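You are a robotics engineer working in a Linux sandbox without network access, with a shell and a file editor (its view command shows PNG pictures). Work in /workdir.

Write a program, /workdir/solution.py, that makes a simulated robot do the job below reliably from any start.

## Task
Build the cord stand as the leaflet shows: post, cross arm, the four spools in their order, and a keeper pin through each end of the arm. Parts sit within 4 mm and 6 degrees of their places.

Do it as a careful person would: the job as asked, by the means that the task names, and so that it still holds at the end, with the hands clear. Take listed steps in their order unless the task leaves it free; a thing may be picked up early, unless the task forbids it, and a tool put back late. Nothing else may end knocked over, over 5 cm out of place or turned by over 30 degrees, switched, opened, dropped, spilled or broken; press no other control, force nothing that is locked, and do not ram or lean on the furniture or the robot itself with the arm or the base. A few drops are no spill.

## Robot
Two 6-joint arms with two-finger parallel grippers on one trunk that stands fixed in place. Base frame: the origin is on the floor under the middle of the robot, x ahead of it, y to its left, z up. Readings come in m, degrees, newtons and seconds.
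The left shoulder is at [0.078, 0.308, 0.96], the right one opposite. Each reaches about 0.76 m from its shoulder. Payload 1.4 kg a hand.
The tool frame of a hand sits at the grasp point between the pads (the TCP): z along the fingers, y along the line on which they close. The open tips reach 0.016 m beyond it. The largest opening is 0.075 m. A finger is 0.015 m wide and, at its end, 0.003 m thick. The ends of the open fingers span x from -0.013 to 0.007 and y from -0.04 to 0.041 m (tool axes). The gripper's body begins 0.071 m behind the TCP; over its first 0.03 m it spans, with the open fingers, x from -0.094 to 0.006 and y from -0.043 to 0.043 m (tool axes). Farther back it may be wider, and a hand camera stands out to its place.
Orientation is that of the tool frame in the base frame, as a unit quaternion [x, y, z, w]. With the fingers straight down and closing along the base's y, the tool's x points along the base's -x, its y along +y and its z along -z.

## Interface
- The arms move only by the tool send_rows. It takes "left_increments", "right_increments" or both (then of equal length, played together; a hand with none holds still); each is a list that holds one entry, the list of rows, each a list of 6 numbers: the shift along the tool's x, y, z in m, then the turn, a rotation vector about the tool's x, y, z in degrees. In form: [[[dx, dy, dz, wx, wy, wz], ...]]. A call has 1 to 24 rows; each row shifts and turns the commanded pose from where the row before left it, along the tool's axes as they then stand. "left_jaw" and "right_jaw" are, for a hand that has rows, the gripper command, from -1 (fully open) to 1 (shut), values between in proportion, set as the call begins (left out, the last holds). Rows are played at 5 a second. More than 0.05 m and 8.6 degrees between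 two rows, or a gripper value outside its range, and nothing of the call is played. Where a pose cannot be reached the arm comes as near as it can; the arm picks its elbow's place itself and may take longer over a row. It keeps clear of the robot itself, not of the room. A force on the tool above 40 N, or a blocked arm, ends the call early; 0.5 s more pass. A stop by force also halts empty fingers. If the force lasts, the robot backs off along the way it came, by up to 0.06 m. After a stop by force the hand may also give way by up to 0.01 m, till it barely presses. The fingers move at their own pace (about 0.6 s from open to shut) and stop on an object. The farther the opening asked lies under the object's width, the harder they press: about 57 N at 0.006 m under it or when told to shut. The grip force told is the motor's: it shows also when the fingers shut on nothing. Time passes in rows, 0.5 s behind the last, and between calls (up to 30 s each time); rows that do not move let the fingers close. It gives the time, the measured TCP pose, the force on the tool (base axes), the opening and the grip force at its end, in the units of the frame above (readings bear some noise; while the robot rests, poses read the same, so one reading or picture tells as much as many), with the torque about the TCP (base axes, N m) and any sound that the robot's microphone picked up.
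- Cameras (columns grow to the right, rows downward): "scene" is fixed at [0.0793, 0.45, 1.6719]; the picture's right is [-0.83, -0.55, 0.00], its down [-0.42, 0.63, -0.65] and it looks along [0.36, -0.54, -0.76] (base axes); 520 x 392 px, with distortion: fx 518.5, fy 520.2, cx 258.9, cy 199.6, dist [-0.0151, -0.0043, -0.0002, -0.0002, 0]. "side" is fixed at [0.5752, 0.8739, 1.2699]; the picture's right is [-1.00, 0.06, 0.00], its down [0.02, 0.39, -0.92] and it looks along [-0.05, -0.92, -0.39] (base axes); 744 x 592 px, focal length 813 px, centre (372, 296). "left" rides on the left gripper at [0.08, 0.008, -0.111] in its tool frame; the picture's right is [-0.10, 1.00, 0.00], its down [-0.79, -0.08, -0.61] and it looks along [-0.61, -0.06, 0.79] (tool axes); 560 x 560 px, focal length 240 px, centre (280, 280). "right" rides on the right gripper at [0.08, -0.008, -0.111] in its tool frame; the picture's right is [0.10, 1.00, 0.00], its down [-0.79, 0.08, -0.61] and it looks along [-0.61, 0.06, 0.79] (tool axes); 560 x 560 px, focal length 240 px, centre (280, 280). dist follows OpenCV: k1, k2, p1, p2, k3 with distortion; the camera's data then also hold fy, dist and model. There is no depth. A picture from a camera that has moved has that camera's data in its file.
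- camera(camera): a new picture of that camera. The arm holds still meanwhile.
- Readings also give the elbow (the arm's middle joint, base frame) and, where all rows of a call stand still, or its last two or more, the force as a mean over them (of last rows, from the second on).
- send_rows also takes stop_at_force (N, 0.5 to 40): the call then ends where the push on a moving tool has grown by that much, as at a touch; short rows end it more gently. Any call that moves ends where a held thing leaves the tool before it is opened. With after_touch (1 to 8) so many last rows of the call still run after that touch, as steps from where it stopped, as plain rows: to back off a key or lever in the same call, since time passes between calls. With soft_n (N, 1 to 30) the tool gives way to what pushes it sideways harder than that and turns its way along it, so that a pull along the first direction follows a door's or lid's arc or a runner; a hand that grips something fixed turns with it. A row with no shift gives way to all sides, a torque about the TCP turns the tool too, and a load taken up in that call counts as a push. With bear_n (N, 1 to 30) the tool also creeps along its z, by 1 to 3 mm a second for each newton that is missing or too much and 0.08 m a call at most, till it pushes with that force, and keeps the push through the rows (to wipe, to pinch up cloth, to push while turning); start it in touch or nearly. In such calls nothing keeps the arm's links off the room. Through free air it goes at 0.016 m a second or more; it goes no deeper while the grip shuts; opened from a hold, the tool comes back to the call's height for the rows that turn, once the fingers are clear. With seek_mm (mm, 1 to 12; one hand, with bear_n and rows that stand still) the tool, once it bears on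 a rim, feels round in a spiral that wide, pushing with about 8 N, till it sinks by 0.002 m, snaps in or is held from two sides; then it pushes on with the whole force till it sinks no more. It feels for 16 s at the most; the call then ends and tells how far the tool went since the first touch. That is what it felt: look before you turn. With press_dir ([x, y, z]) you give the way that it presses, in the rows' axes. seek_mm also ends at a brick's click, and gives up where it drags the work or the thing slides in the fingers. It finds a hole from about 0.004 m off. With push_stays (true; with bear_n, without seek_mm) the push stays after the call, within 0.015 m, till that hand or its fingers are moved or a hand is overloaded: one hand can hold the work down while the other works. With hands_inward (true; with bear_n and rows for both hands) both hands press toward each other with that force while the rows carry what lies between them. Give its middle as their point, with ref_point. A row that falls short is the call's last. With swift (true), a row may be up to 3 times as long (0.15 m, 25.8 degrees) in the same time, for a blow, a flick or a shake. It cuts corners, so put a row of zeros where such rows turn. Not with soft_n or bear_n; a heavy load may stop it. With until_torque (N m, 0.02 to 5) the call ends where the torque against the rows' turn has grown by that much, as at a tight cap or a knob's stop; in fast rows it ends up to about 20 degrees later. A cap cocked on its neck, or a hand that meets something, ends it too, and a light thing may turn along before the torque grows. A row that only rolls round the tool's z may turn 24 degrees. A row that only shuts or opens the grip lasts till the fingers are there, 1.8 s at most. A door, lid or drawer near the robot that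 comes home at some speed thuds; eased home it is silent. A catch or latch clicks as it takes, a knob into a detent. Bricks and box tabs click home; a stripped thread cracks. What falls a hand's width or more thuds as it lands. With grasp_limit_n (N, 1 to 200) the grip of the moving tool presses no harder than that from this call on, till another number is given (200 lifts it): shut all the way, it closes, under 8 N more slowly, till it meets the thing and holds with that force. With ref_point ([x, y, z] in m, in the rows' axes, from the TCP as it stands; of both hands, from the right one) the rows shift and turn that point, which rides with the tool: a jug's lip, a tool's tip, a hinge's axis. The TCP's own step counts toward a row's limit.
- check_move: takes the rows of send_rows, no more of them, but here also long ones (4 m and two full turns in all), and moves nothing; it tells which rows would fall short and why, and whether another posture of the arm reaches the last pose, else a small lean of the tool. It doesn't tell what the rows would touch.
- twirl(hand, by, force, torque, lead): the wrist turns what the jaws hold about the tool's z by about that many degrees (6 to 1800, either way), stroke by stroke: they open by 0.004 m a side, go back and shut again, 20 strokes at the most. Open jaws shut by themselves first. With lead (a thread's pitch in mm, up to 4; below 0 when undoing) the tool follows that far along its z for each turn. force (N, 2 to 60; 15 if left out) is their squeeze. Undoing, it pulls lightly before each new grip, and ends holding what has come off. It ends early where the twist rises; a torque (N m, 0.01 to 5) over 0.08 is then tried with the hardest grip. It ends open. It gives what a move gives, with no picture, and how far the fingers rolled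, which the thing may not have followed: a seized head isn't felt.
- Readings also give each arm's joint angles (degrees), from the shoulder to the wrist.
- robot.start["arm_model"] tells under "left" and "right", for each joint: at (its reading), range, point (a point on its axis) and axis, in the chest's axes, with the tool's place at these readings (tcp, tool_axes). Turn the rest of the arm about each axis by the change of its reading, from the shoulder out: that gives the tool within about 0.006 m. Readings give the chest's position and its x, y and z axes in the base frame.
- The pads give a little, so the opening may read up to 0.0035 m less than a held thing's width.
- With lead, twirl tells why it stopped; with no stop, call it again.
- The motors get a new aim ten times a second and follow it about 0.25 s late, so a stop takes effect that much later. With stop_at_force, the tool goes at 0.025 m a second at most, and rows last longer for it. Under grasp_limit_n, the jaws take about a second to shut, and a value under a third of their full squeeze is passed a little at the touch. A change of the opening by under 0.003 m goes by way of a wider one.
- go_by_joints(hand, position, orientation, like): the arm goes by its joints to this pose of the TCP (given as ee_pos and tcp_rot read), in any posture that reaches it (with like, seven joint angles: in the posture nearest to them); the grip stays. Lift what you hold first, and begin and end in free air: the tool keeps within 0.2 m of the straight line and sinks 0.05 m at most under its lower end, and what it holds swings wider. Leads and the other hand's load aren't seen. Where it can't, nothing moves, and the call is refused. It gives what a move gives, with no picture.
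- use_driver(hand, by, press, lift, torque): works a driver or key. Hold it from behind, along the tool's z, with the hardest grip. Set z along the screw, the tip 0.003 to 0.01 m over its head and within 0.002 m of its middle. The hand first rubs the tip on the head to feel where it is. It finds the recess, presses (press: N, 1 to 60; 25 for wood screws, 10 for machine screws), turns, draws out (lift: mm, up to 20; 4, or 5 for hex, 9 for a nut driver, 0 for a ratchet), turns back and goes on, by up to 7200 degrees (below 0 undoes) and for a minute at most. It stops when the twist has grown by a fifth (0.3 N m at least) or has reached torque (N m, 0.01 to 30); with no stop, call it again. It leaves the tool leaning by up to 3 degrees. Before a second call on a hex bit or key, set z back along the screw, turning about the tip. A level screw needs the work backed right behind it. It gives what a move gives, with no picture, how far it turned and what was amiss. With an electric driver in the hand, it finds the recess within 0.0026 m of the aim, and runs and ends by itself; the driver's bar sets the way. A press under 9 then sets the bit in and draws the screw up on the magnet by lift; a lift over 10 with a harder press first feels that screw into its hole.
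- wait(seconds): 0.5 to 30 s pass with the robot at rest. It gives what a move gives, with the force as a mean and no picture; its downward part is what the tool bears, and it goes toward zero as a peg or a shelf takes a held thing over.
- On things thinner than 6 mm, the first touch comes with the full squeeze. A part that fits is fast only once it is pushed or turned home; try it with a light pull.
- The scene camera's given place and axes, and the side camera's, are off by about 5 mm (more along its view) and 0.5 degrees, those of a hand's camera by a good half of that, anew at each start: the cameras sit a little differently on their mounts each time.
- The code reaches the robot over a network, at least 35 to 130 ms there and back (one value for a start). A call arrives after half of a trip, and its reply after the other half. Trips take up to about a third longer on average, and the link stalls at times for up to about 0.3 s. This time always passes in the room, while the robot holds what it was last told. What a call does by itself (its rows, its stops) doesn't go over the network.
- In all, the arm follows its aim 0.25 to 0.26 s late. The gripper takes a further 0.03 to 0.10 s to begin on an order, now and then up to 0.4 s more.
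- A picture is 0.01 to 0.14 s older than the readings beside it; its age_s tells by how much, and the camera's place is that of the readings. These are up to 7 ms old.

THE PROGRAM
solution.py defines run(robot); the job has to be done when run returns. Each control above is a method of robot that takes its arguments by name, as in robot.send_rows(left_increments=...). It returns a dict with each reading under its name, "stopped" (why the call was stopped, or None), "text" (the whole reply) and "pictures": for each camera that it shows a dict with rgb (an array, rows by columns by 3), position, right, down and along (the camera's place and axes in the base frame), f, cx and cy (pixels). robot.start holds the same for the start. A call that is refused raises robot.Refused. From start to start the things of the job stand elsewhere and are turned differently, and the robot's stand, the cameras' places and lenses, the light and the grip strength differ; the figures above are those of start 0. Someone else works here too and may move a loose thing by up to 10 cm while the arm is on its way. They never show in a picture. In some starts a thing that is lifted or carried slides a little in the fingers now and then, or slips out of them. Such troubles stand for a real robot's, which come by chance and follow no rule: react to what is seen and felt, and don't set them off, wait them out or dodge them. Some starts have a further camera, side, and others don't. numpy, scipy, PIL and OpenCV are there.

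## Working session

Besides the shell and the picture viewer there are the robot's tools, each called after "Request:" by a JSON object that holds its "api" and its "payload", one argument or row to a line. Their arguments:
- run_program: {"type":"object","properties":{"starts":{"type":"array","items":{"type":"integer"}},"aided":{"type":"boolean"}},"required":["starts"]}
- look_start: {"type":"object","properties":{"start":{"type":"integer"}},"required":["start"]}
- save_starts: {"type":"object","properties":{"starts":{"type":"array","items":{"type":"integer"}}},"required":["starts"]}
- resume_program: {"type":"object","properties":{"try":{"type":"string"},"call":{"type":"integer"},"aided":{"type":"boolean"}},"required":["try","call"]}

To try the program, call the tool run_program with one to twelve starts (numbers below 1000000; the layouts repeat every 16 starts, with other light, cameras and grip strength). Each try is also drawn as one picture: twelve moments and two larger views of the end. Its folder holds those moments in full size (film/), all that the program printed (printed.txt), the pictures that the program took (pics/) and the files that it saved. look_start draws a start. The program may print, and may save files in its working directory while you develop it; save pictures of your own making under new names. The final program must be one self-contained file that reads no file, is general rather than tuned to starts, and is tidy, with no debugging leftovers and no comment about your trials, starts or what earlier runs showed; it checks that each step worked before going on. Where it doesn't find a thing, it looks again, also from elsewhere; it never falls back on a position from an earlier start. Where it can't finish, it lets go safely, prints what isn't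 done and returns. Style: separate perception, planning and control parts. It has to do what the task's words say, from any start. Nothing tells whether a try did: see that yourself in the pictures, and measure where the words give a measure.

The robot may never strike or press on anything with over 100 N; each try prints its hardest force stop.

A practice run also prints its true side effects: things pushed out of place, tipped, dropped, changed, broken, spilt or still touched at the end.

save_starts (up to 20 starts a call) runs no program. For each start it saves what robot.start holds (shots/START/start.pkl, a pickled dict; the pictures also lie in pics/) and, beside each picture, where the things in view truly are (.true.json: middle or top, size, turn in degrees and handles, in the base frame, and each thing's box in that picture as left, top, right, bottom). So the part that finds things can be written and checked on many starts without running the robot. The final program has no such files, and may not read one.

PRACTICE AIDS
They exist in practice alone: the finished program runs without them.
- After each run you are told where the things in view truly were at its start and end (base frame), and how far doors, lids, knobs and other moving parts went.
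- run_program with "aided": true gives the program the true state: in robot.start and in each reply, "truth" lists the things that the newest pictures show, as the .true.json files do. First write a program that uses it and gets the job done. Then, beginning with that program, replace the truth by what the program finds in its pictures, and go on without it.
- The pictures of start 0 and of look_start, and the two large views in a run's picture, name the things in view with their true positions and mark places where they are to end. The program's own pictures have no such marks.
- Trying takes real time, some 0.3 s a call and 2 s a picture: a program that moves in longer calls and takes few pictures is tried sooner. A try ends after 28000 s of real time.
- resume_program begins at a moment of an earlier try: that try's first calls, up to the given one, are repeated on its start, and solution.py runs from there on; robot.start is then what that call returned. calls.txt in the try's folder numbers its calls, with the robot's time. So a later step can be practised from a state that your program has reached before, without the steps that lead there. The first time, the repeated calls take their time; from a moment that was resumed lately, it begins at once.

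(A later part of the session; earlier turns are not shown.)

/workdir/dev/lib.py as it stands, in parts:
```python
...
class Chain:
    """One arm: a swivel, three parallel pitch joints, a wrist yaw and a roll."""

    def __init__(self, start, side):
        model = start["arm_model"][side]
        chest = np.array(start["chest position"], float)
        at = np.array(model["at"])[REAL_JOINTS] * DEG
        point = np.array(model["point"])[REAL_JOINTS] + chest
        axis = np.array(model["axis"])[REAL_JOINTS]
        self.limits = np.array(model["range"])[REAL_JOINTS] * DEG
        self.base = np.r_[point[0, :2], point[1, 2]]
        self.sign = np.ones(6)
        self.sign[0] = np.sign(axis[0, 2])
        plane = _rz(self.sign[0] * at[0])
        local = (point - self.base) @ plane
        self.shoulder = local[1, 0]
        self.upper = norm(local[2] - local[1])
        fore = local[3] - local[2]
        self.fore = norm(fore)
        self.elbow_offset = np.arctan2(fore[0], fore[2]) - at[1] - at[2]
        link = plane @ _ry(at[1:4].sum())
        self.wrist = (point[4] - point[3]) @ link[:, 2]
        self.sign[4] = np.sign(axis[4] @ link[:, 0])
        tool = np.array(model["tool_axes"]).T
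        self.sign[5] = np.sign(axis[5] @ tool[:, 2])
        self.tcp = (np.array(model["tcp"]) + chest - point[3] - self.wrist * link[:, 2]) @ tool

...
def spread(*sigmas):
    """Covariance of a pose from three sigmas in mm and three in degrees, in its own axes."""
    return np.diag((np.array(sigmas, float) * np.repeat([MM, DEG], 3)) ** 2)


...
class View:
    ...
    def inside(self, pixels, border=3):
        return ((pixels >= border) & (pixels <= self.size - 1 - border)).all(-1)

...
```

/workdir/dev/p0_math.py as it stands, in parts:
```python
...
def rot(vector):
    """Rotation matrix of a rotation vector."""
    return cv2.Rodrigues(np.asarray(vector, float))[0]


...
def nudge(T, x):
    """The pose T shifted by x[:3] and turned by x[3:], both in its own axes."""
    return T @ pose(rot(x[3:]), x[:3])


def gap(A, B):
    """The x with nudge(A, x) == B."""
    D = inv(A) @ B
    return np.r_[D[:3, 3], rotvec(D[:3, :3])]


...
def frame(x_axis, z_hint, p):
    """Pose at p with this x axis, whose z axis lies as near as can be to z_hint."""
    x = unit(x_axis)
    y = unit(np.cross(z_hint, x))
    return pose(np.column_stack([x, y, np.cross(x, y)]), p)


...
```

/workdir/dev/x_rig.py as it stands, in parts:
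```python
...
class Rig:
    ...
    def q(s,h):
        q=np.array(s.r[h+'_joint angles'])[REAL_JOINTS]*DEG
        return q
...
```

View /workdir/v/a.png

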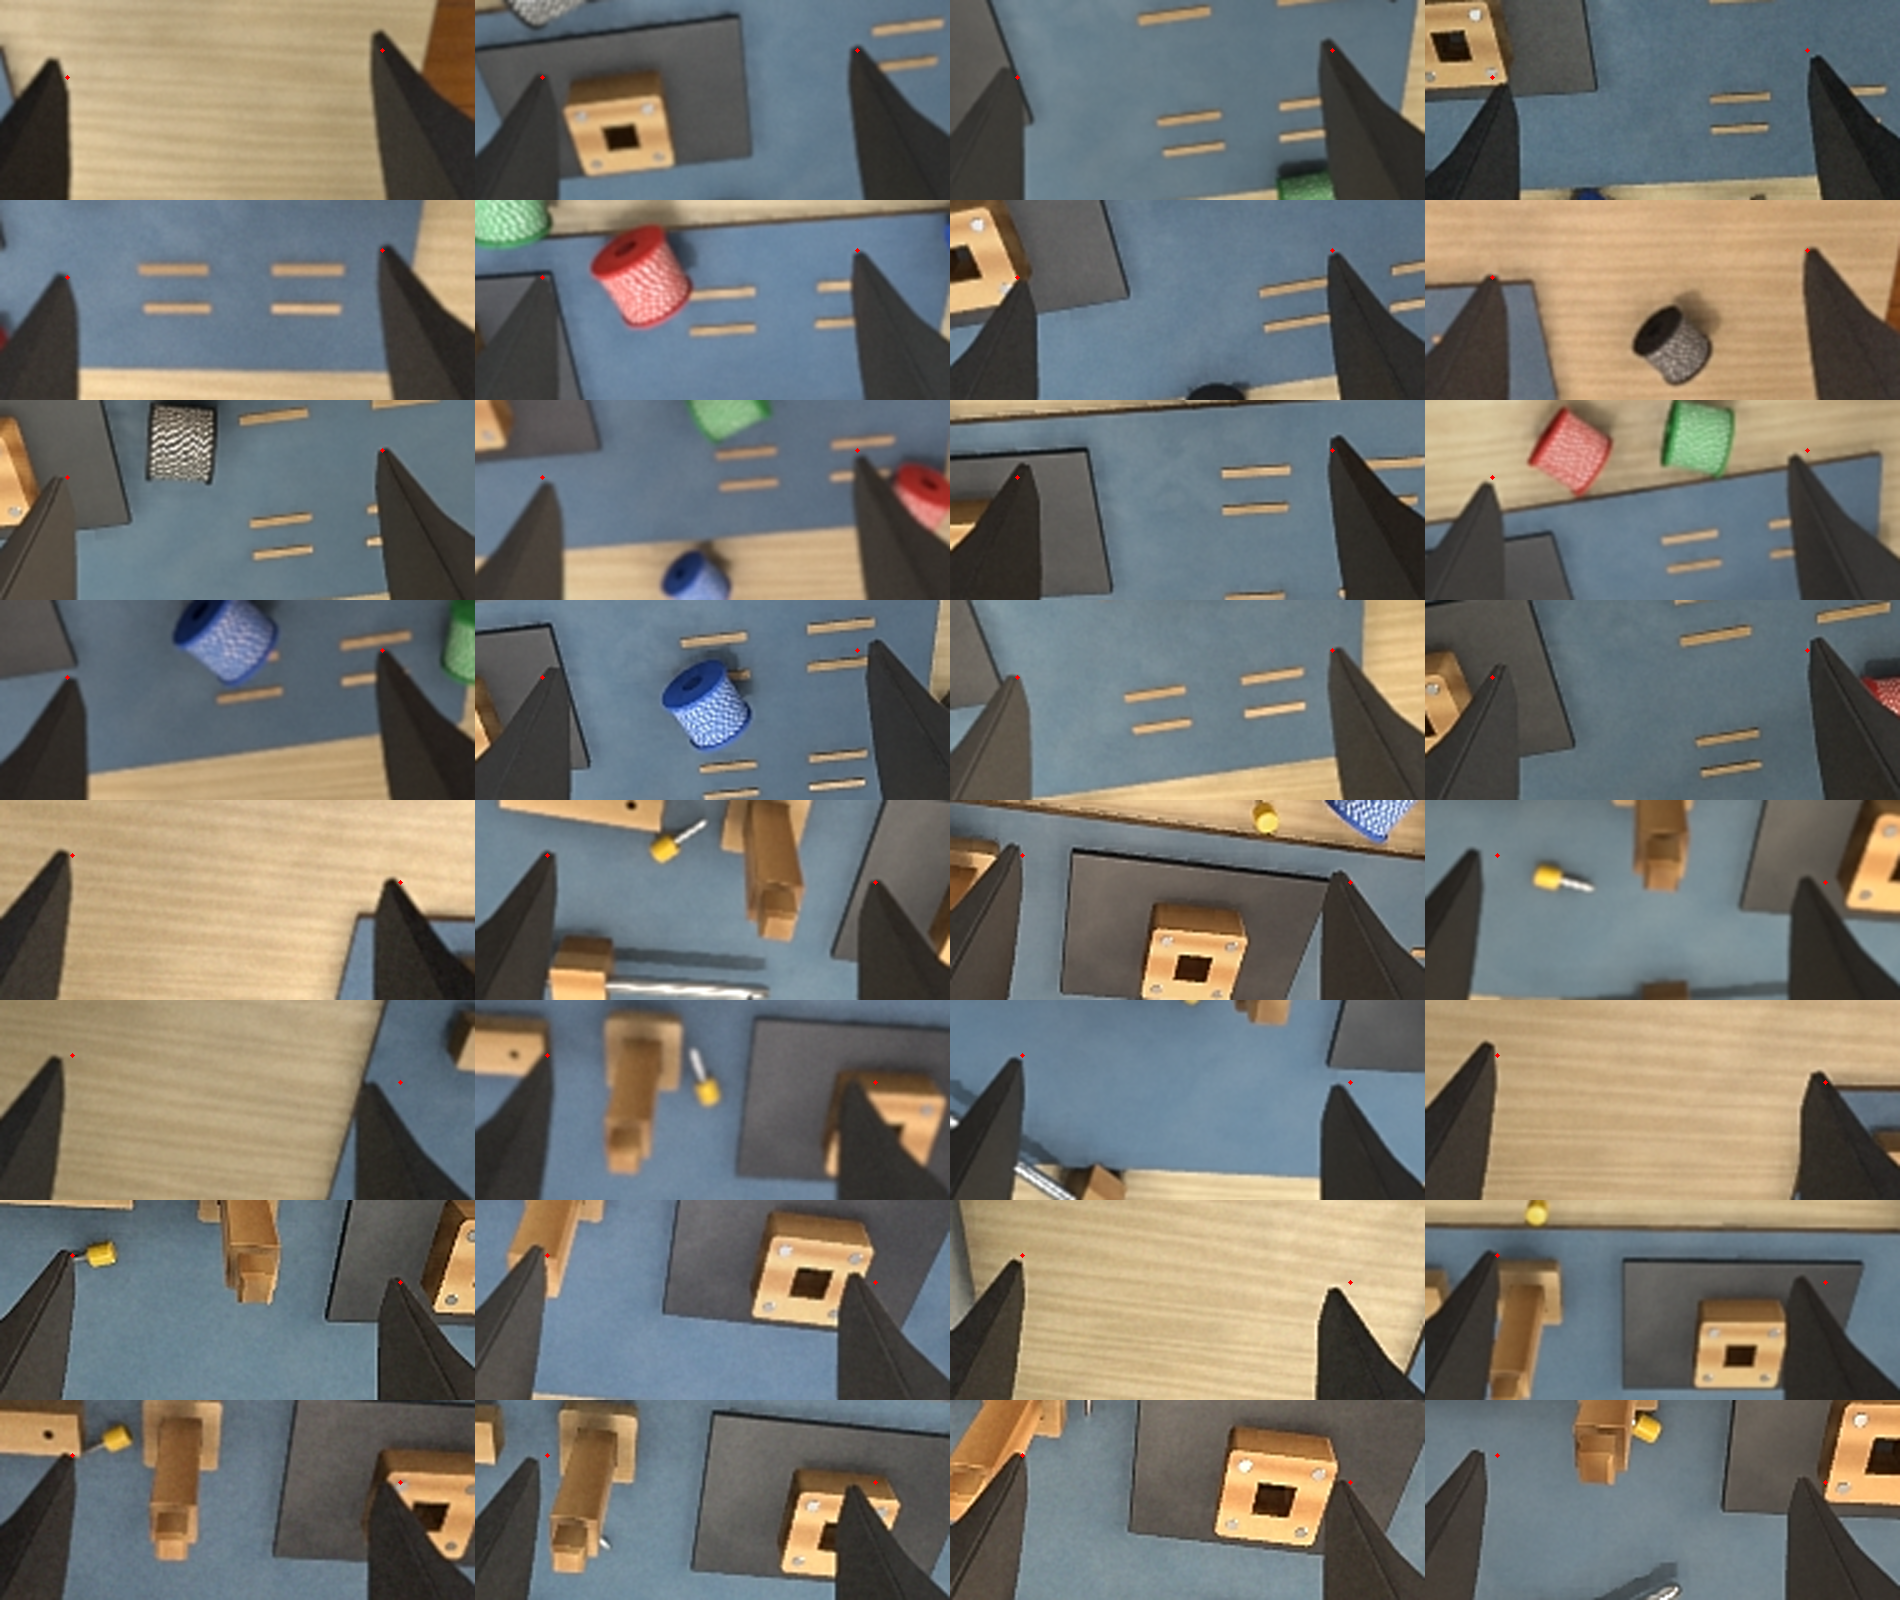

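```bash
mkdir -p /workdir/src; cd /workdir/src; cat > a_math.py <<'EOF'
"""Builds the cord stand: post, cross arm, four spools and two keeper pins.

The file has four parts. Geometry holds the arms' kinematics and the parts' shapes. Perception
fits those shapes to pictures and learns from each picture where the hand truly is. Planning
chooses grasps, resting places and paths. Control drives the soft joints and runs the steps.
"""

import itertools

import cv2
import numpy as np
from scipy.linalg import block_diag
from scipy.spatial import ConvexHull
from scipy.spatial.transform import Rotation

MM = 1e-3
DEG = np.pi / 180
EX, EY, EZ = np.eye(3)
ORIGIN = np.zeros(3)
POSE_UNITS = np.repeat([MM, DEG], 3)
SIDES = {"left": 1, "right": -1}


class Trouble(Exception):
    """A step did not work; it may be tried again after a new look."""


# ============================================================================
# GEOMETRY
# ============================================================================
# Poses are 4 x 4 matrices. Most helpers also take stacks of them.

def unit(v):
    v = np.asarray(v, float)
    return v / (np.linalg.norm(v, axis=-1, keepdims=True) + 1e-12)


def norm(v):
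    return np.linalg.norm(v, axis=-1)


def rot(vector):
    """Rotation matrix of a rotation vector."""
    return Rotation.from_rotvec(vector).as_matrix()


def spin(axis, angle):
    """Rotation matrix about the coordinate axis 0, 1 or 2."""
    angle = np.asarray(angle, float)
    i, j = (axis + 1) % 3, (axis + 2) % 3
    R = np.zeros(angle.shape + (3, 3))
    R[..., axis, axis] = 1
    R[..., i, i] = R[..., j, j] = np.cos(angle)
    R[..., j, i] = np.sin(angle)
    R[..., i, j] = -R[..., j, i]
    return R


def pose(R=np.eye(3), p=ORIGIN):
    R, p = np.asarray(R, float), np.asarray(p, float)
    T = np.zeros(np.broadcast_shapes(R.shape[:-2], p.shape[:-1]) + (4, 4))
    T[..., :3, :3], T[..., :3, 3], T[..., 3, 3] = R, p, 1
    return T


def shift(x=0.0, y=0.0, z=0.0):
    return pose(p=(x, y, z))


def turn(axis, degrees):
    return pose(spin(axis, np.asarray(degrees) * DEG))


def inv(T):
    R = np.swapaxes(T[..., :3, :3], -1, -2)
    return pose(R, -(R @ T[..., :3, 3:])[..., 0])


def apply(T, points):
    """One point or a list of points, carried by a pose."""
    points = np.asarray(points, float)
    if points.ndim == 1:
        return T[..., :3, :3] @ points + T[..., :3, 3]
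    return points @ np.swapaxes(T[..., :3, :3], -1, -2) + T[..., None, :3, 3]


def moved(T, offset):
    """The pose T carried along an offset that is given in the outer frame."""
    return pose(T[..., :3, :3], T[..., :3, 3] + offset)


def nudge(T, x):
    """The pose T shifted by x[:3] and turned by x[3:], both in its own axes."""
    return T @ pose(rot(x[..., 3:]), x[..., :3])


def gap(A, B):
    """The x with nudge(A, x) == B."""
    D = inv(A) @ B
    return np.concatenate([D[..., :3, 3], Rotation.from_matrix(D[..., :3, :3]).as_rotvec()], -1)


def line(A, B, step=8 * MM):
    """Poses from A to B, both included, at most a step or three degrees apart."""
    x = gap(A, B)
    count = int(max(norm(x[:3]) / step, norm(x[3:]) / (3 * DEG))) + 2
    return nudge(A, np.linspace(0, 1, count)[:, None] * x)


def spread(*sigmas):
    """Covariance of a pose from three sigmas in mm and three in degrees, in its own axes."""
    return np.diag((np.array(sigmas, float) * POSE_UNITS) ** 2)


def adjoint(T):
    """Takes a small motion of the frame T, given in its own axes, into the outer frame's."""
    R = T[:3, :3]
    return np.block([[R, np.cross(T[:3, 3], R.T).T], [np.zeros((3, 3)), R]])


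# ----------------------------------------------------------------------------
# Arm kinematics
# ----------------------------------------------------------------------------

REAL_JOINTS = [0, 1, 3, 4, 5, 6]


class Chain:
    """One arm: a swivel, three parallel pitch joints, a wrist yaw and a roll."""

    def __init__(self, start, side):
        model = start["arm_model"][side]
        chest = np.array(start["chest position"], float)
        at = np.array(model["at"])[REAL_JOINTS] * DEG
        point = np.array(model["point"])[REAL_JOINTS] + chest
        axis = np.array(model["axis"])[REAL_JOINTS]
        self.limits = np.array(model["range"])[REAL_JOINTS] * DEG
        self.base = np.r_[point[0, :2], point[1, 2]]
        self.sign = np.ones(6)
        self.sign[0] = np.sign(axis[0, 2])
        plane = spin(2, self.sign[0] * at[0])
        local = (point - self.base) @ plane
        self.shoulder = local[1, 0]
        self.upper = norm(local[2] - local[1])
        fore = local[3] - local[2]
        self.fore = norm(fore)
        self.elbow_offset = np.arctan2(fore[0], fore[2]) - at[1] - at[2]
        link = plane @ spin(1, at[1:4].sum())
        self.wrist = (point[4] - point[3]) @ link[:, 2]
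        self.sign[4] = np.sign(axis[4] @ link[:, 0])
        tool = np.array(model["tool_axes"]).T
        self.sign[5] = np.sign(axis[5] @ tool[:, 2])
        self.tcp = (np.array(model["tcp"]) + chest - point[3] - self.wrist * link[:, 2]) @ tool

    def frames(self, q):
        """Poses of the upper arm, the forearm, the wrist link and the tool; z runs along each."""
        swivel = spin(2, self.sign[0] * q[..., 0])
        upper = pose(swivel @ spin(1, q[..., 1]), self.base + self.shoulder * swivel[..., 0])
        fore = upper @ pose(spin(1, q[..., 2] + self.elbow_offset), self.upper * EZ)
        wrist = fore @ pose(spin(1, q[..., 3] - self.elbow_offset), self.fore * EZ)
        hand = spin(0, self.sign[4] * (q[..., 4] - np.pi / 2)) @ spin(2, self.sign[5] * q[..., 5])
        return upper, fore, wrist, wrist @ pose(hand, self.wrist * EZ + hand @ self.tcp)

    def fk(self, q):
        return self.frames(q)[3]

    def jacobian(self, q, point=ORIGIN):
        """Per joint: the shift of a point, given in the tool frame, and the tool's turn (base axes)."""
        upper, fore, wrist, tool = self.frames(q)
        centre = apply(wrist, self.wrist * EZ)
        pivots = np.array([self.base, upper[:3, 3], fore[:3, 3], wrist[:3, 3], centre, centre])
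        axes = np.array([EZ, upper[:3, 1], upper[:3, 1], upper[:3, 1], wrist[:3, 0], tool[:3, 2]])
        axes *= self.sign[:, None]
        return np.vstack([np.cross(axes, apply(tool, point) - pivots).T, axes.T])

    def ik(self, T):
        """Elbow-up joint angles for a tool pose, limits not checked; NaN beyond reach."""
        R = T[..., :3, :3]
        centre = T[..., :3, 3] - R @ self.tcp - self.base
        swivel = np.arctan2(centre[..., 1], centre[..., 0])
        R = spin(2, -swivel) @ R
        pitch = np.arctan2(R[..., 0, 2], R[..., 2, 2]) % (2 * np.pi)
        dx = norm(centre[..., :2]) - self.shoulder - self.wrist * np.sin(pitch)
        dz = centre[..., 2] - self.wrist * np.cos(pitch)
        c = (dx * dx + dz * dz - self.upper ** 2 - self.fore ** 2) / (2 * self.upper * self.fore)
        bend = np.arccos(np.where(np.abs(c) < 1, c, np.nan))
        lean = np.arctan2(dx, dz) - np.arctan2(self.fore * np.sin(bend), self.upper + self.fore * c)
        elbow = bend - self.elbow_offset
        yaw = -np.arcsin(np.clip(R[..., 1, 2], -1, 1))
        rest = spin(0, -yaw) @ spin(1, -pitch) @ R
        return np.stack([self.sign[0] * swivel, lean, elbow, pitch - lean - elbow,
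                         np.pi / 2 + self.sign[4] * yaw,
                         self.sign[5] * np.arctan2(rest[..., 1, 0], rest[..., 0, 0])], -1)

    def margin(self, q):
        """Angle left to the nearest joint limit, stretched elbow or wrist singularity."""
        left = np.minimum(q - self.limits[:, 0], self.limits[:, 1] - q).min(-1)
        left = np.minimum(left, (q[..., 2] + self.elbow_offset - 15 * DEG) / 2)
        return np.nan_to_num(np.minimum(left, 72 * DEG - np.abs(q[..., 4] - np.pi / 2)), nan=-1.0)

    def weight_torque(self, q):
        """Torque of the arm's own weight about each joint, for links of about a kilogram."""
        upper, fore, wrist, tool = self.frames(q)
        hand = self.jacobian(q, -0.6 * self.tcp)[2] * -1.0
        out = spin(2, self.sign[0] * q[0])[:, 0]
        reach = np.array([upper[:3, 3], fore[:3, 3], wrist[:3, 3]]) @ out
        hand[1] += (reach[1] - reach[0]) / 2 + (reach[1] + reach[2]) / 2 - reach[0]
        hand[2] += (reach[2] - reach[1]) / 2
        return 9.81 * hand
EOF
cat > b_shapes.py <<'EOF'


# ----------------------------------------------------------------------------
# Shapes: what things look like and what room they take
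# ----------------------------------------------------------------------------

(ANY, TABLE, BOARD, WOOD, PLATE, STEEL, HOLE, YELLOW, HAND,
 RED, BLACK, BLUE, GREEN, RED_CORD, BLACK_CORD, BLUE_CORD, GREEN_CORD) = range(17)
CORD = RED_CORD - RED


class Solid:
    """A convex solid, normals . x <= offsets, of one material."""

    def __init__(self, corners, stuff):
        self.hull = ConvexHull(corners)
        planes = np.unique(self.hull.equations.round(7), axis=0)
        self.normals, self.offsets = planes[:, :3], -planes[:, 3]
        self.low, self.high = corners.min(0), corners.max(0)
        self.centre = (self.low + self.high) / 2
        self.radius = norm(corners - self.centre).max()
        self.stuff = stuff

    def entry(self, origin, rays):
        """How far each unit ray from the origin runs before it enters; inf for a miss."""
        rate = rays @ self.normals.T
        t = (self.offsets - self.normals @ origin) / np.where(np.abs(rate) < 1e-9, 1e-9, rate)
        near = np.where(rate < 0, t, -np.inf).max(1)
        far = np.where(rate < 0, np.inf, t).min(1)
        return np.where((near < far) & (near > 0), near, np.inf)

    def distance(self, points):
        """A lower bound of the distance to each point, negative inside."""
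        return (points @ self.normals.T - self.offsets).max(1)

    def scatter(self, area_each, random):
        """Points strewn evenly over the surface, and their normals."""
        triangles = self.hull.points[self.hull.simplices]
        areas = np.cumsum(norm(np.cross(triangles[:, 1] - triangles[:, 0], triangles[:, 2] - triangles[:, 0]))) / 2
        face = np.searchsorted(areas, np.arange(area_each / 2, areas[-1], area_each))
        shares = random.dirichlet(np.ones(3), len(face))
        return np.einsum("ij,ijk->ik", shares, triangles[face]), self.hull.equations[face, :3]


def outline(hx, hy, r=0.0):
    """Corners of a rounded rectangle, counter-clockwise."""
    n = 12 if r >= min(hx, hy) - 1e-9 else (4 if r > 0 else 0)
    corners = np.array([(sx * (hx - r) + r * np.cos(a), sy * (hy - r) + r * np.sin(a))
                        for k, (sx, sy) in enumerate(((1, 1), (-1, 1), (-1, -1), (1, -1)))
                        for a in (k + np.linspace(0, 1, n + 1)) * np.pi / 2])
    return corners[norm(corners - np.roll(corners, 1, 0)) > 1e-9]


def at_height(ring, z):
    return np.c_[ring, np.full(len(ring), z)]


class Shape:
    """The solids of one rigid thing, with samples of its edges and its skin. Builders take mm."""

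    def __init__(self, spacing):
        self.spacing = spacing
        self.solids = []
        self._edges = []

    def _edge(self, a, b, face1, face2, out, stuff, kind):
        n = max(1, round(norm(b - a) / self.spacing))
        for t in (np.arange(n) + 0.5) / n:
            self._edges.append(np.r_[(a + t * (b - a)) * MM, unit(b - a), face1, face2, out,
                                     norm(b - a) / n * MM, stuff, kind])

    def loft(self, low, high, stuff, rims=(0, 1), sharp_top=False, edges=True):
        """The solid between two rings. A sharp top rim shows even where both its faces do."""
        every = 3 if len(low) >= 48 else 1
        self.solids.append(Solid(np.vstack([low[::every], high[::every]]) * MM, stuff))
        if not edges:
            return
        up = unit(np.cross(low[1] - low[0], low[2] - low[1]))
        sides = unit(np.cross(np.roll(low, -1, 0) - low, high - low))
        for i, side in enumerate(sides):
            j = (i + 1) % len(low)
            if 0 in rims:
                self._edge(low[i], low[j], side, -up, side - up, stuff, 0)
            if 1 in rims:
                self._edge(high[i], high[j], side, up, side + up, stuff, sharp_top)
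            if not sharp_top:
                self._edge(low[i], high[i], sides[i - 1], side, sides[i - 1] + side, stuff, 0)

    def prism(self, centre, hx, hy, z0, z1, stuff, r=0.0, taper=1.0, axes=np.eye(3), **more):
        ring = outline(hx, hy, r)
        self.loft(at_height(ring, z0) @ axes.T + centre, at_height(ring * taper, z1) @ axes.T + centre,
                  stuff, **more)

    def cylinder(self, centre, radius, z0, z1, stuff, **more):
        self.prism(centre, radius, radius, z0, z1, stuff, r=radius, **more)

    def mark(self, points, normals, stuff):
        """A closed outline on a surface, such as the mouth of a hole."""
        normals = np.broadcast_to(normals, points.shape)
        for normal, a, b in zip(normals, points, np.roll(points, -1, 0)):
            self._edge(a, b, normal, normal, unit((a + b) / 2 - points.mean(0)), stuff, 2)

    def flat_mark(self, centre, half, r, normal, stuff):
        self.mark(at_height(outline(half, half, r)[::2 if r else 1], 0) + centre, normal, stuff)

    def done(self, grain=None):
        """Finish the shape; with a grain (mm), also sample its skin that finely."""
        s = np.array(self._edges).reshape(-1, 18)
        self.points, self.tangents, self.face1, self.face2, self.out = (s[:, i:i + 3] for i in range(0, 15, 3))
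        self.lengths, self.stuff = s[:, 15], s[:, 16].astype(int)
        self.sharp, self.marked = s[:, 17] > 0, s[:, 17] > 1
        self.corners = np.vstack([solid.hull.points for solid in self.solids])
        self.centre = (self.corners.min(0) + self.corners.max(0)) / 2
        self.radius = norm(self.corners - self.centre).max()
        if grain:
            self._sample_skin(grain * MM)
        return self

    def _sample_skin(self, grain):
        random, area_each, rows = np.random.default_rng(0), grain ** 2 / 16, []
        for solid in self.solids:
            points, normals = solid.scatter(area_each, random)
            bare = self.distance(points + 0.2 * MM * normals) > 0
            rows.append(np.c_[points, normals, np.full(len(points), solid.stuff)][bare])
        rows = np.vstack(rows)
        cells = np.c_[np.floor(rows[:, :3] / grain), np.round(rows[:, 3:])]
        _, first, cell, count = np.unique(cells, axis=0, return_index=True, return_inverse=True, return_counts=True)
        mean = np.stack([np.bincount(cell.ravel(), column) for column in rows.T], 1) / count[:, None]
        self.skin, self.skin_normals = mean[:, :3], unit(mean[:, 3:6])
        self.skin_stuff, self.skin_area = rows[first, 6].astype(int), count * area_each
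        extra = np.vstack([self.points, self.skin])
        thinned = np.unique(np.floor(extra / grain), axis=0, return_index=True)[1]
        self.probes = np.vstack([np.unique(self.corners.round(6), axis=0), extra[thinned]])

    def distance(self, points, limit=0.05):
        """A lower bound of the distance to each point, cut off at a limit."""
        least = np.full(len(points), limit)
        near = np.flatnonzero(norm(points - self.centre) < self.radius + limit)
        points = points[near]
        for solid in self.solids if len(near) else ():
            boxed = norm(np.maximum(np.maximum(solid.low - points, points - solid.high), 0))
            some = np.flatnonzero(boxed < least[near])
            if len(some):
                exact = solid.distance(points[some])
                exact = np.where(boxed[some] > 0, np.maximum(exact, boxed[some]), exact)
                least[near[some]] = np.minimum(least[near[some]], exact)
        return least


ALONG_X = np.column_stack([EY, EZ, EX])
AGAINST_X = np.column_stack([EZ, EY, -EX])
AGAINST_Z = np.diag([1.0, -1.0, -1.0])

# Measures of the kit in mm. The board's frame lies on its top, the foot's under its plate.
BOARD_HALF, BOARD_THICK = (120, 340), 9
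FOOT_ON_BOARD, HOLDER_ON_BOARD = (-40, 0, 0), (-75, -150, 0)
PLATE_TOP, FOOT_TOP = 8, 36
POST_HALF, POST_SHOULDER, POST_TOP = 11, 104, 124
HUB_HALF, HUB_TOP, ROD_HEIGHT, ROD_RADIUS, ROD_END, PIN_HOLE = 17, 38, 27.5, 6, 124, 111
SPOOL_HALF, FLANGE_RADIUS, CORD_RADIUS = 20, 24, 22
HEAD_HALF, HEAD_RADIUS, PIN_TIP = 7.5, 6.4, 30.5


def table_shape():
    shape = Shape(10)
    shape.prism(np.array([150, 0, 0]), 500, 900, -40, -BOARD_THICK, TABLE, edges=False)
    return shape.done()


def board_shape():
    """The work board with its cradle strips, its pin block and the post's holder."""
    shape = Shape(4)
    shape.prism(ORIGIN, *BOARD_HALF, -BOARD_THICK, 0, BOARD, rims=(1,), sharp_top=True)
    for x, y, side in itertools.product((-60.1, 50.2), (190.3, 275.3), (-14.55, 14.55)):
        shape.prism(np.array([x + side, y, 0]), 2.85, 21.9, 0, 3, WOOD)
    shape.prism(np.array([-75.1, -252.7, 0]), 13, 44.5, 0, 24, WOOD)
    for y in (-225.2, -280.2):
        shape.flat_mark([-75.1, y, 24], 2.9, 2.9, EZ, HOLE)
    shape.prism(np.array(HOLDER_ON_BOARD), 22, 22, 0, 16, WOOD, r=3)
    return shape.done()


def foot_shape():
    shape = Shape(3)
    shape.prism(ORIGIN, 59.7, 84.6, 0, PLATE_TOP - 0.4, PLATE)
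    shape.prism(ORIGIN, 30, 30, PLATE_TOP - 0.4, FOOT_TOP + 0.3, WOOD, r=3.7)
    shape.flat_mark([0, 0, FOOT_TOP + 0.3], 11.15, 0, EZ, HOLE)
    for x, y in itertools.product((-21.05, 21.05), repeat=2):
        shape.flat_mark([x, y, FOOT_TOP], 3.9, 3.9, EZ, STEEL)
    return shape.done(10)


def post_shape():
    """The frame lies in the middle of the lower end."""
    shape = Shape(2)
    shape.prism(ORIGIN, POST_HALF, POST_HALF, 0, POST_SHOULDER + 0.3, WOOD, r=1.2)
    shape.prism(ORIGIN, 7, 7, POST_SHOULDER + 0.3, POST_TOP - 3, WOOD)
    shape.prism(ORIGIN, 7, 7, POST_TOP - 3, POST_TOP, WOOD, taper=0.76)
    return shape.done(7)


def arm_shape():
    """The frame lies in the mouth of the hub's socket, with x along the rod."""
    shape = Shape(2)
    shape.prism(ORIGIN, HUB_HALF - 0.2, HUB_HALF - 0.3, 0, HUB_TOP + 0.5, WOOD)
    shape.flat_mark(ORIGIN, 7.3, 0, -EZ, HOLE)
    centre = ROD_HEIGHT * EZ
    around = np.arange(16) * np.pi / 8
    x, y = 2.25 * np.cos(around), 2.25 * np.sin(around)
    z = np.sqrt(ROD_RADIUS ** 2 - y * y)
    for end, axes in ((1, ALONG_X), (-1, AGAINST_X)):
        shape.cylinder(centre, ROD_RADIUS, 0, ROD_END - 4.8, STEEL, axes=axes)
        shape.cylinder(centre, ROD_RADIUS, ROD_END - 4.8, ROD_END, STEEL, axes=axes, taper=0.59)
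        for up in (1, -1):
            shape.mark(np.c_[x + end * PIN_HOLE, y, up * z] + centre, unit(np.c_[0 * x, y, up * z]), HOLE)
    return shape.done(7)


def spool_shape(colour):
    """The frame lies in the middle, with z along the bore."""
    shape = Shape(2.5)
    shape.cylinder(ORIGIN, CORD_RADIUS, 3 - SPOOL_HALF, SPOOL_HALF - 3, colour + CORD)
    for end, axes in ((1, np.eye(3)), (-1, AGAINST_Z)):
        shape.cylinder(ORIGIN, FLANGE_RADIUS, SPOOL_HALF - 3, SPOOL_HALF, colour, axes=axes)
        shape.flat_mark([0, 0, end * SPOOL_HALF], 7.1, 7.1, end * EZ, HOLE)
    return shape.done(8)


def pin_shape():
    """The frame lies in the middle of the head, and the shaft runs along -z."""
    shape = Shape(1.5)
    shape.cylinder(ORIGIN, HEAD_RADIUS, 1 - HEAD_HALF, HEAD_HALF - 1, YELLOW)
    for axes in (np.eye(3), AGAINST_Z):
        shape.cylinder(ORIGIN, HEAD_RADIUS, HEAD_HALF - 1, HEAD_HALF, YELLOW, axes=axes, taper=0.84)
    shape.cylinder(ORIGIN, 1.85, HEAD_HALF, PIN_TIP - 3.8, STEEL, axes=AGAINST_Z)
    shape.cylinder(ORIGIN, 1.85, PIN_TIP - 3.8, PIN_TIP, STEEL, axes=AGAINST_Z, taper=0.42)
    return shape.done(3.5)


# Cross-sections of a finger in the tool frame: z, back x, front x, thickness.
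FINGER = ((-70, -62, 14.5, 21), (-52, -50, 12.5, 20), (-10, -21, 8, 6), (14.5, -4, 5.5, 2))


def finger_shape(side, sections=FINGER):
    """The frame is the tool's, shifted along y into the pad's face."""
    shape = Shape(2)
    rings = [np.array([(front, thick * (side > 0), z), (back, thick * (side > 0), z),
                       (back, -thick * (side < 0), z), (front, -thick * (side < 0), z)])
             for z, back, front, thick in sections]
    for k in range(len(rings) - 1):
        shape.loft(rings[k], rings[k + 1], HAND, rims=(1,) * (k == len(rings) - 2))
    return shape.done(7)


def block_shape(*boxes):
    """A piece of the robot, made of boxes (x from, to, half y, z from, to)."""
    shape = Shape(10)
    for x0, x1, hy, z0, z1 in boxes:
        shape.prism((x0 + x1) / 2 * EX, (x1 - x0) / 2, hy, z0, z1, HAND, edges=False)
    return shape.done(22)


FINGER_SHAPES = {side: finger_shape(side) for side in (1, -1)}
PALM = block_shape((-94, 16, 48, -101, -67), (-78, -10, 34, -200, -101))
CAMERA = block_shape((-10, 70, 8, -135, -112), (66, 96, 20, -128, -98))
LINKS = (block_shape((-40, 40, 45, -40, 300)), block_shape((-50, 50, 40, -30, 285)),
         block_shape((-70, 40, 40, -30, 105)))
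MOUNTS = {"left": pose(rot(np.array([-28.42, -31.32, 91.75]) * DEG), (0.080, 0.008, -0.1117)),
          "right": pose(rot(np.array([-30.6, -27.7, 81.1]) * DEG), (0.080, -0.008, -0.1117))}
EOF
cd /workdir; python - <<'EOF'
import time,pickle
t=time.time(); exec(open('src/a_math.py').read()+open('src/b_shapes.py').read()); print(time.time()-t)
for f in (table_shape,board_shape,foot_shape,post_shape,arm_shape,lambda:spool_shape(RED),pin_shape,lambda:PALM,lambda:CAMERA,lambda:FINGER_SHAPES[1],lambda:LINKS[1]):
    t=time.time(); s=f(); print(len(s.points),len(getattr(s,'skin',[])),len(getattr(s,'probes',[])),round(time.time()-t,2))
s=pickle.load(open('shots/1/start.pkl','rb'))
for h in SIDES:
    c=Chain(s,h); q=np.array(s[h+'_joint angles'])[REAL_JOINTS]*DEG; print(c.fk(q)[:3,3],s[h+'_ee_pos'],np.abs(c.ik(c.fk(q))-q).max(),c.limits.T/DEG,c.sign,c.weight_torque(q))
    Q=q+np.random.randn(5,6)*.3; print(np.abs(c.ik(c.fk(Q))-Q).max(),c.margin(Q)); J=c.jacobian(q); print(np.abs((c.fk(q+1e-6*np.eye(6))[:,:3,3]-c.fk(q)[:3,3]).T/1e-6-J[:3]).max())
    p=s['pictures'][h]
import glob
for h in SIDES:
    X=[]
    for n in range(16):
        s=pickle.load(open(f'shots/{n}/start.pkl','rb')); p=s['pictures'][h]
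        T=pose(Rotation.from_quat(s[h+'_tcp_rot']).as_matrix(),s[h+'_ee_pos']); C=pose(Rotation.from_matrix(np.c_[p['right'],p['down'],p['along']]).as_matrix(),p['position'])
        X.append(gap(T@MOUNTS[h],C)/POSE_UNITS)
    print(np.mean(X,0).round(2),np.std(X,0).round(2))
EOF
```

```text
0.5885958671569824
0 0 0 0.0
1252 0 0 0.03
896 664 387 0.03
1296 383 278 0.03
6736 605 392 0.16
1104 308 252 0.03
1776 253 232 0.05
0 209 148 0.0
0 63 43 0.0
201 320 240 0.0
0 348 264 0.0
[0.27012578 0.04082873 0.9710905 ] [0.2704, 0.0405, 0.9713] 4.440892098500626e-16 [[-148.  -88.    2.  -88.    2. -118.]
 [ 173.  118.  175.   88.  178.  118.]] [-1.  1.  1.  1. -1. -1.] [-0.00000000e+00  5.78396101e+00  3.60128928e+00 -1.09507544e-01
  1.20162772e-01 -6.44267322e-04]
1.7763568394002505e-15 [0.2486456  0.19880922 0.00309642 0.25705728 0.27265925]
1.2961349210582895e-07
[ 0.33640874 -0.20548239  0.97005094] [0.3364, -0.2053, 0.9697] 8.881784197001252e-16 [[-148.  -88.    2.  -88.    2. -118.]
 [ 173.  118.  175.   88.  178.  118.]] [1. 1. 1. 1. 1. 1.] [-0.00000000e+00  5.03292414e+00  3.55441591e+00 -1.56560126e-01
  5.35577046e-02 -2.06639742e-03]
6.661338147750939e-16 [ 0.02461564 -0.37459485 -0.79795849  0.32086191  0.21386761]
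1.382170831398799e-07
[-0.57  0.03  0.09 -0.02  0.02  0.01] [0.63 0.64 0.57 0.07 0.06 0.07]
[-0.02 -0.37 -0.43  0.01  0.    0.01] [0.96 0.67 0.51 0.06 0.09 0.05]
```

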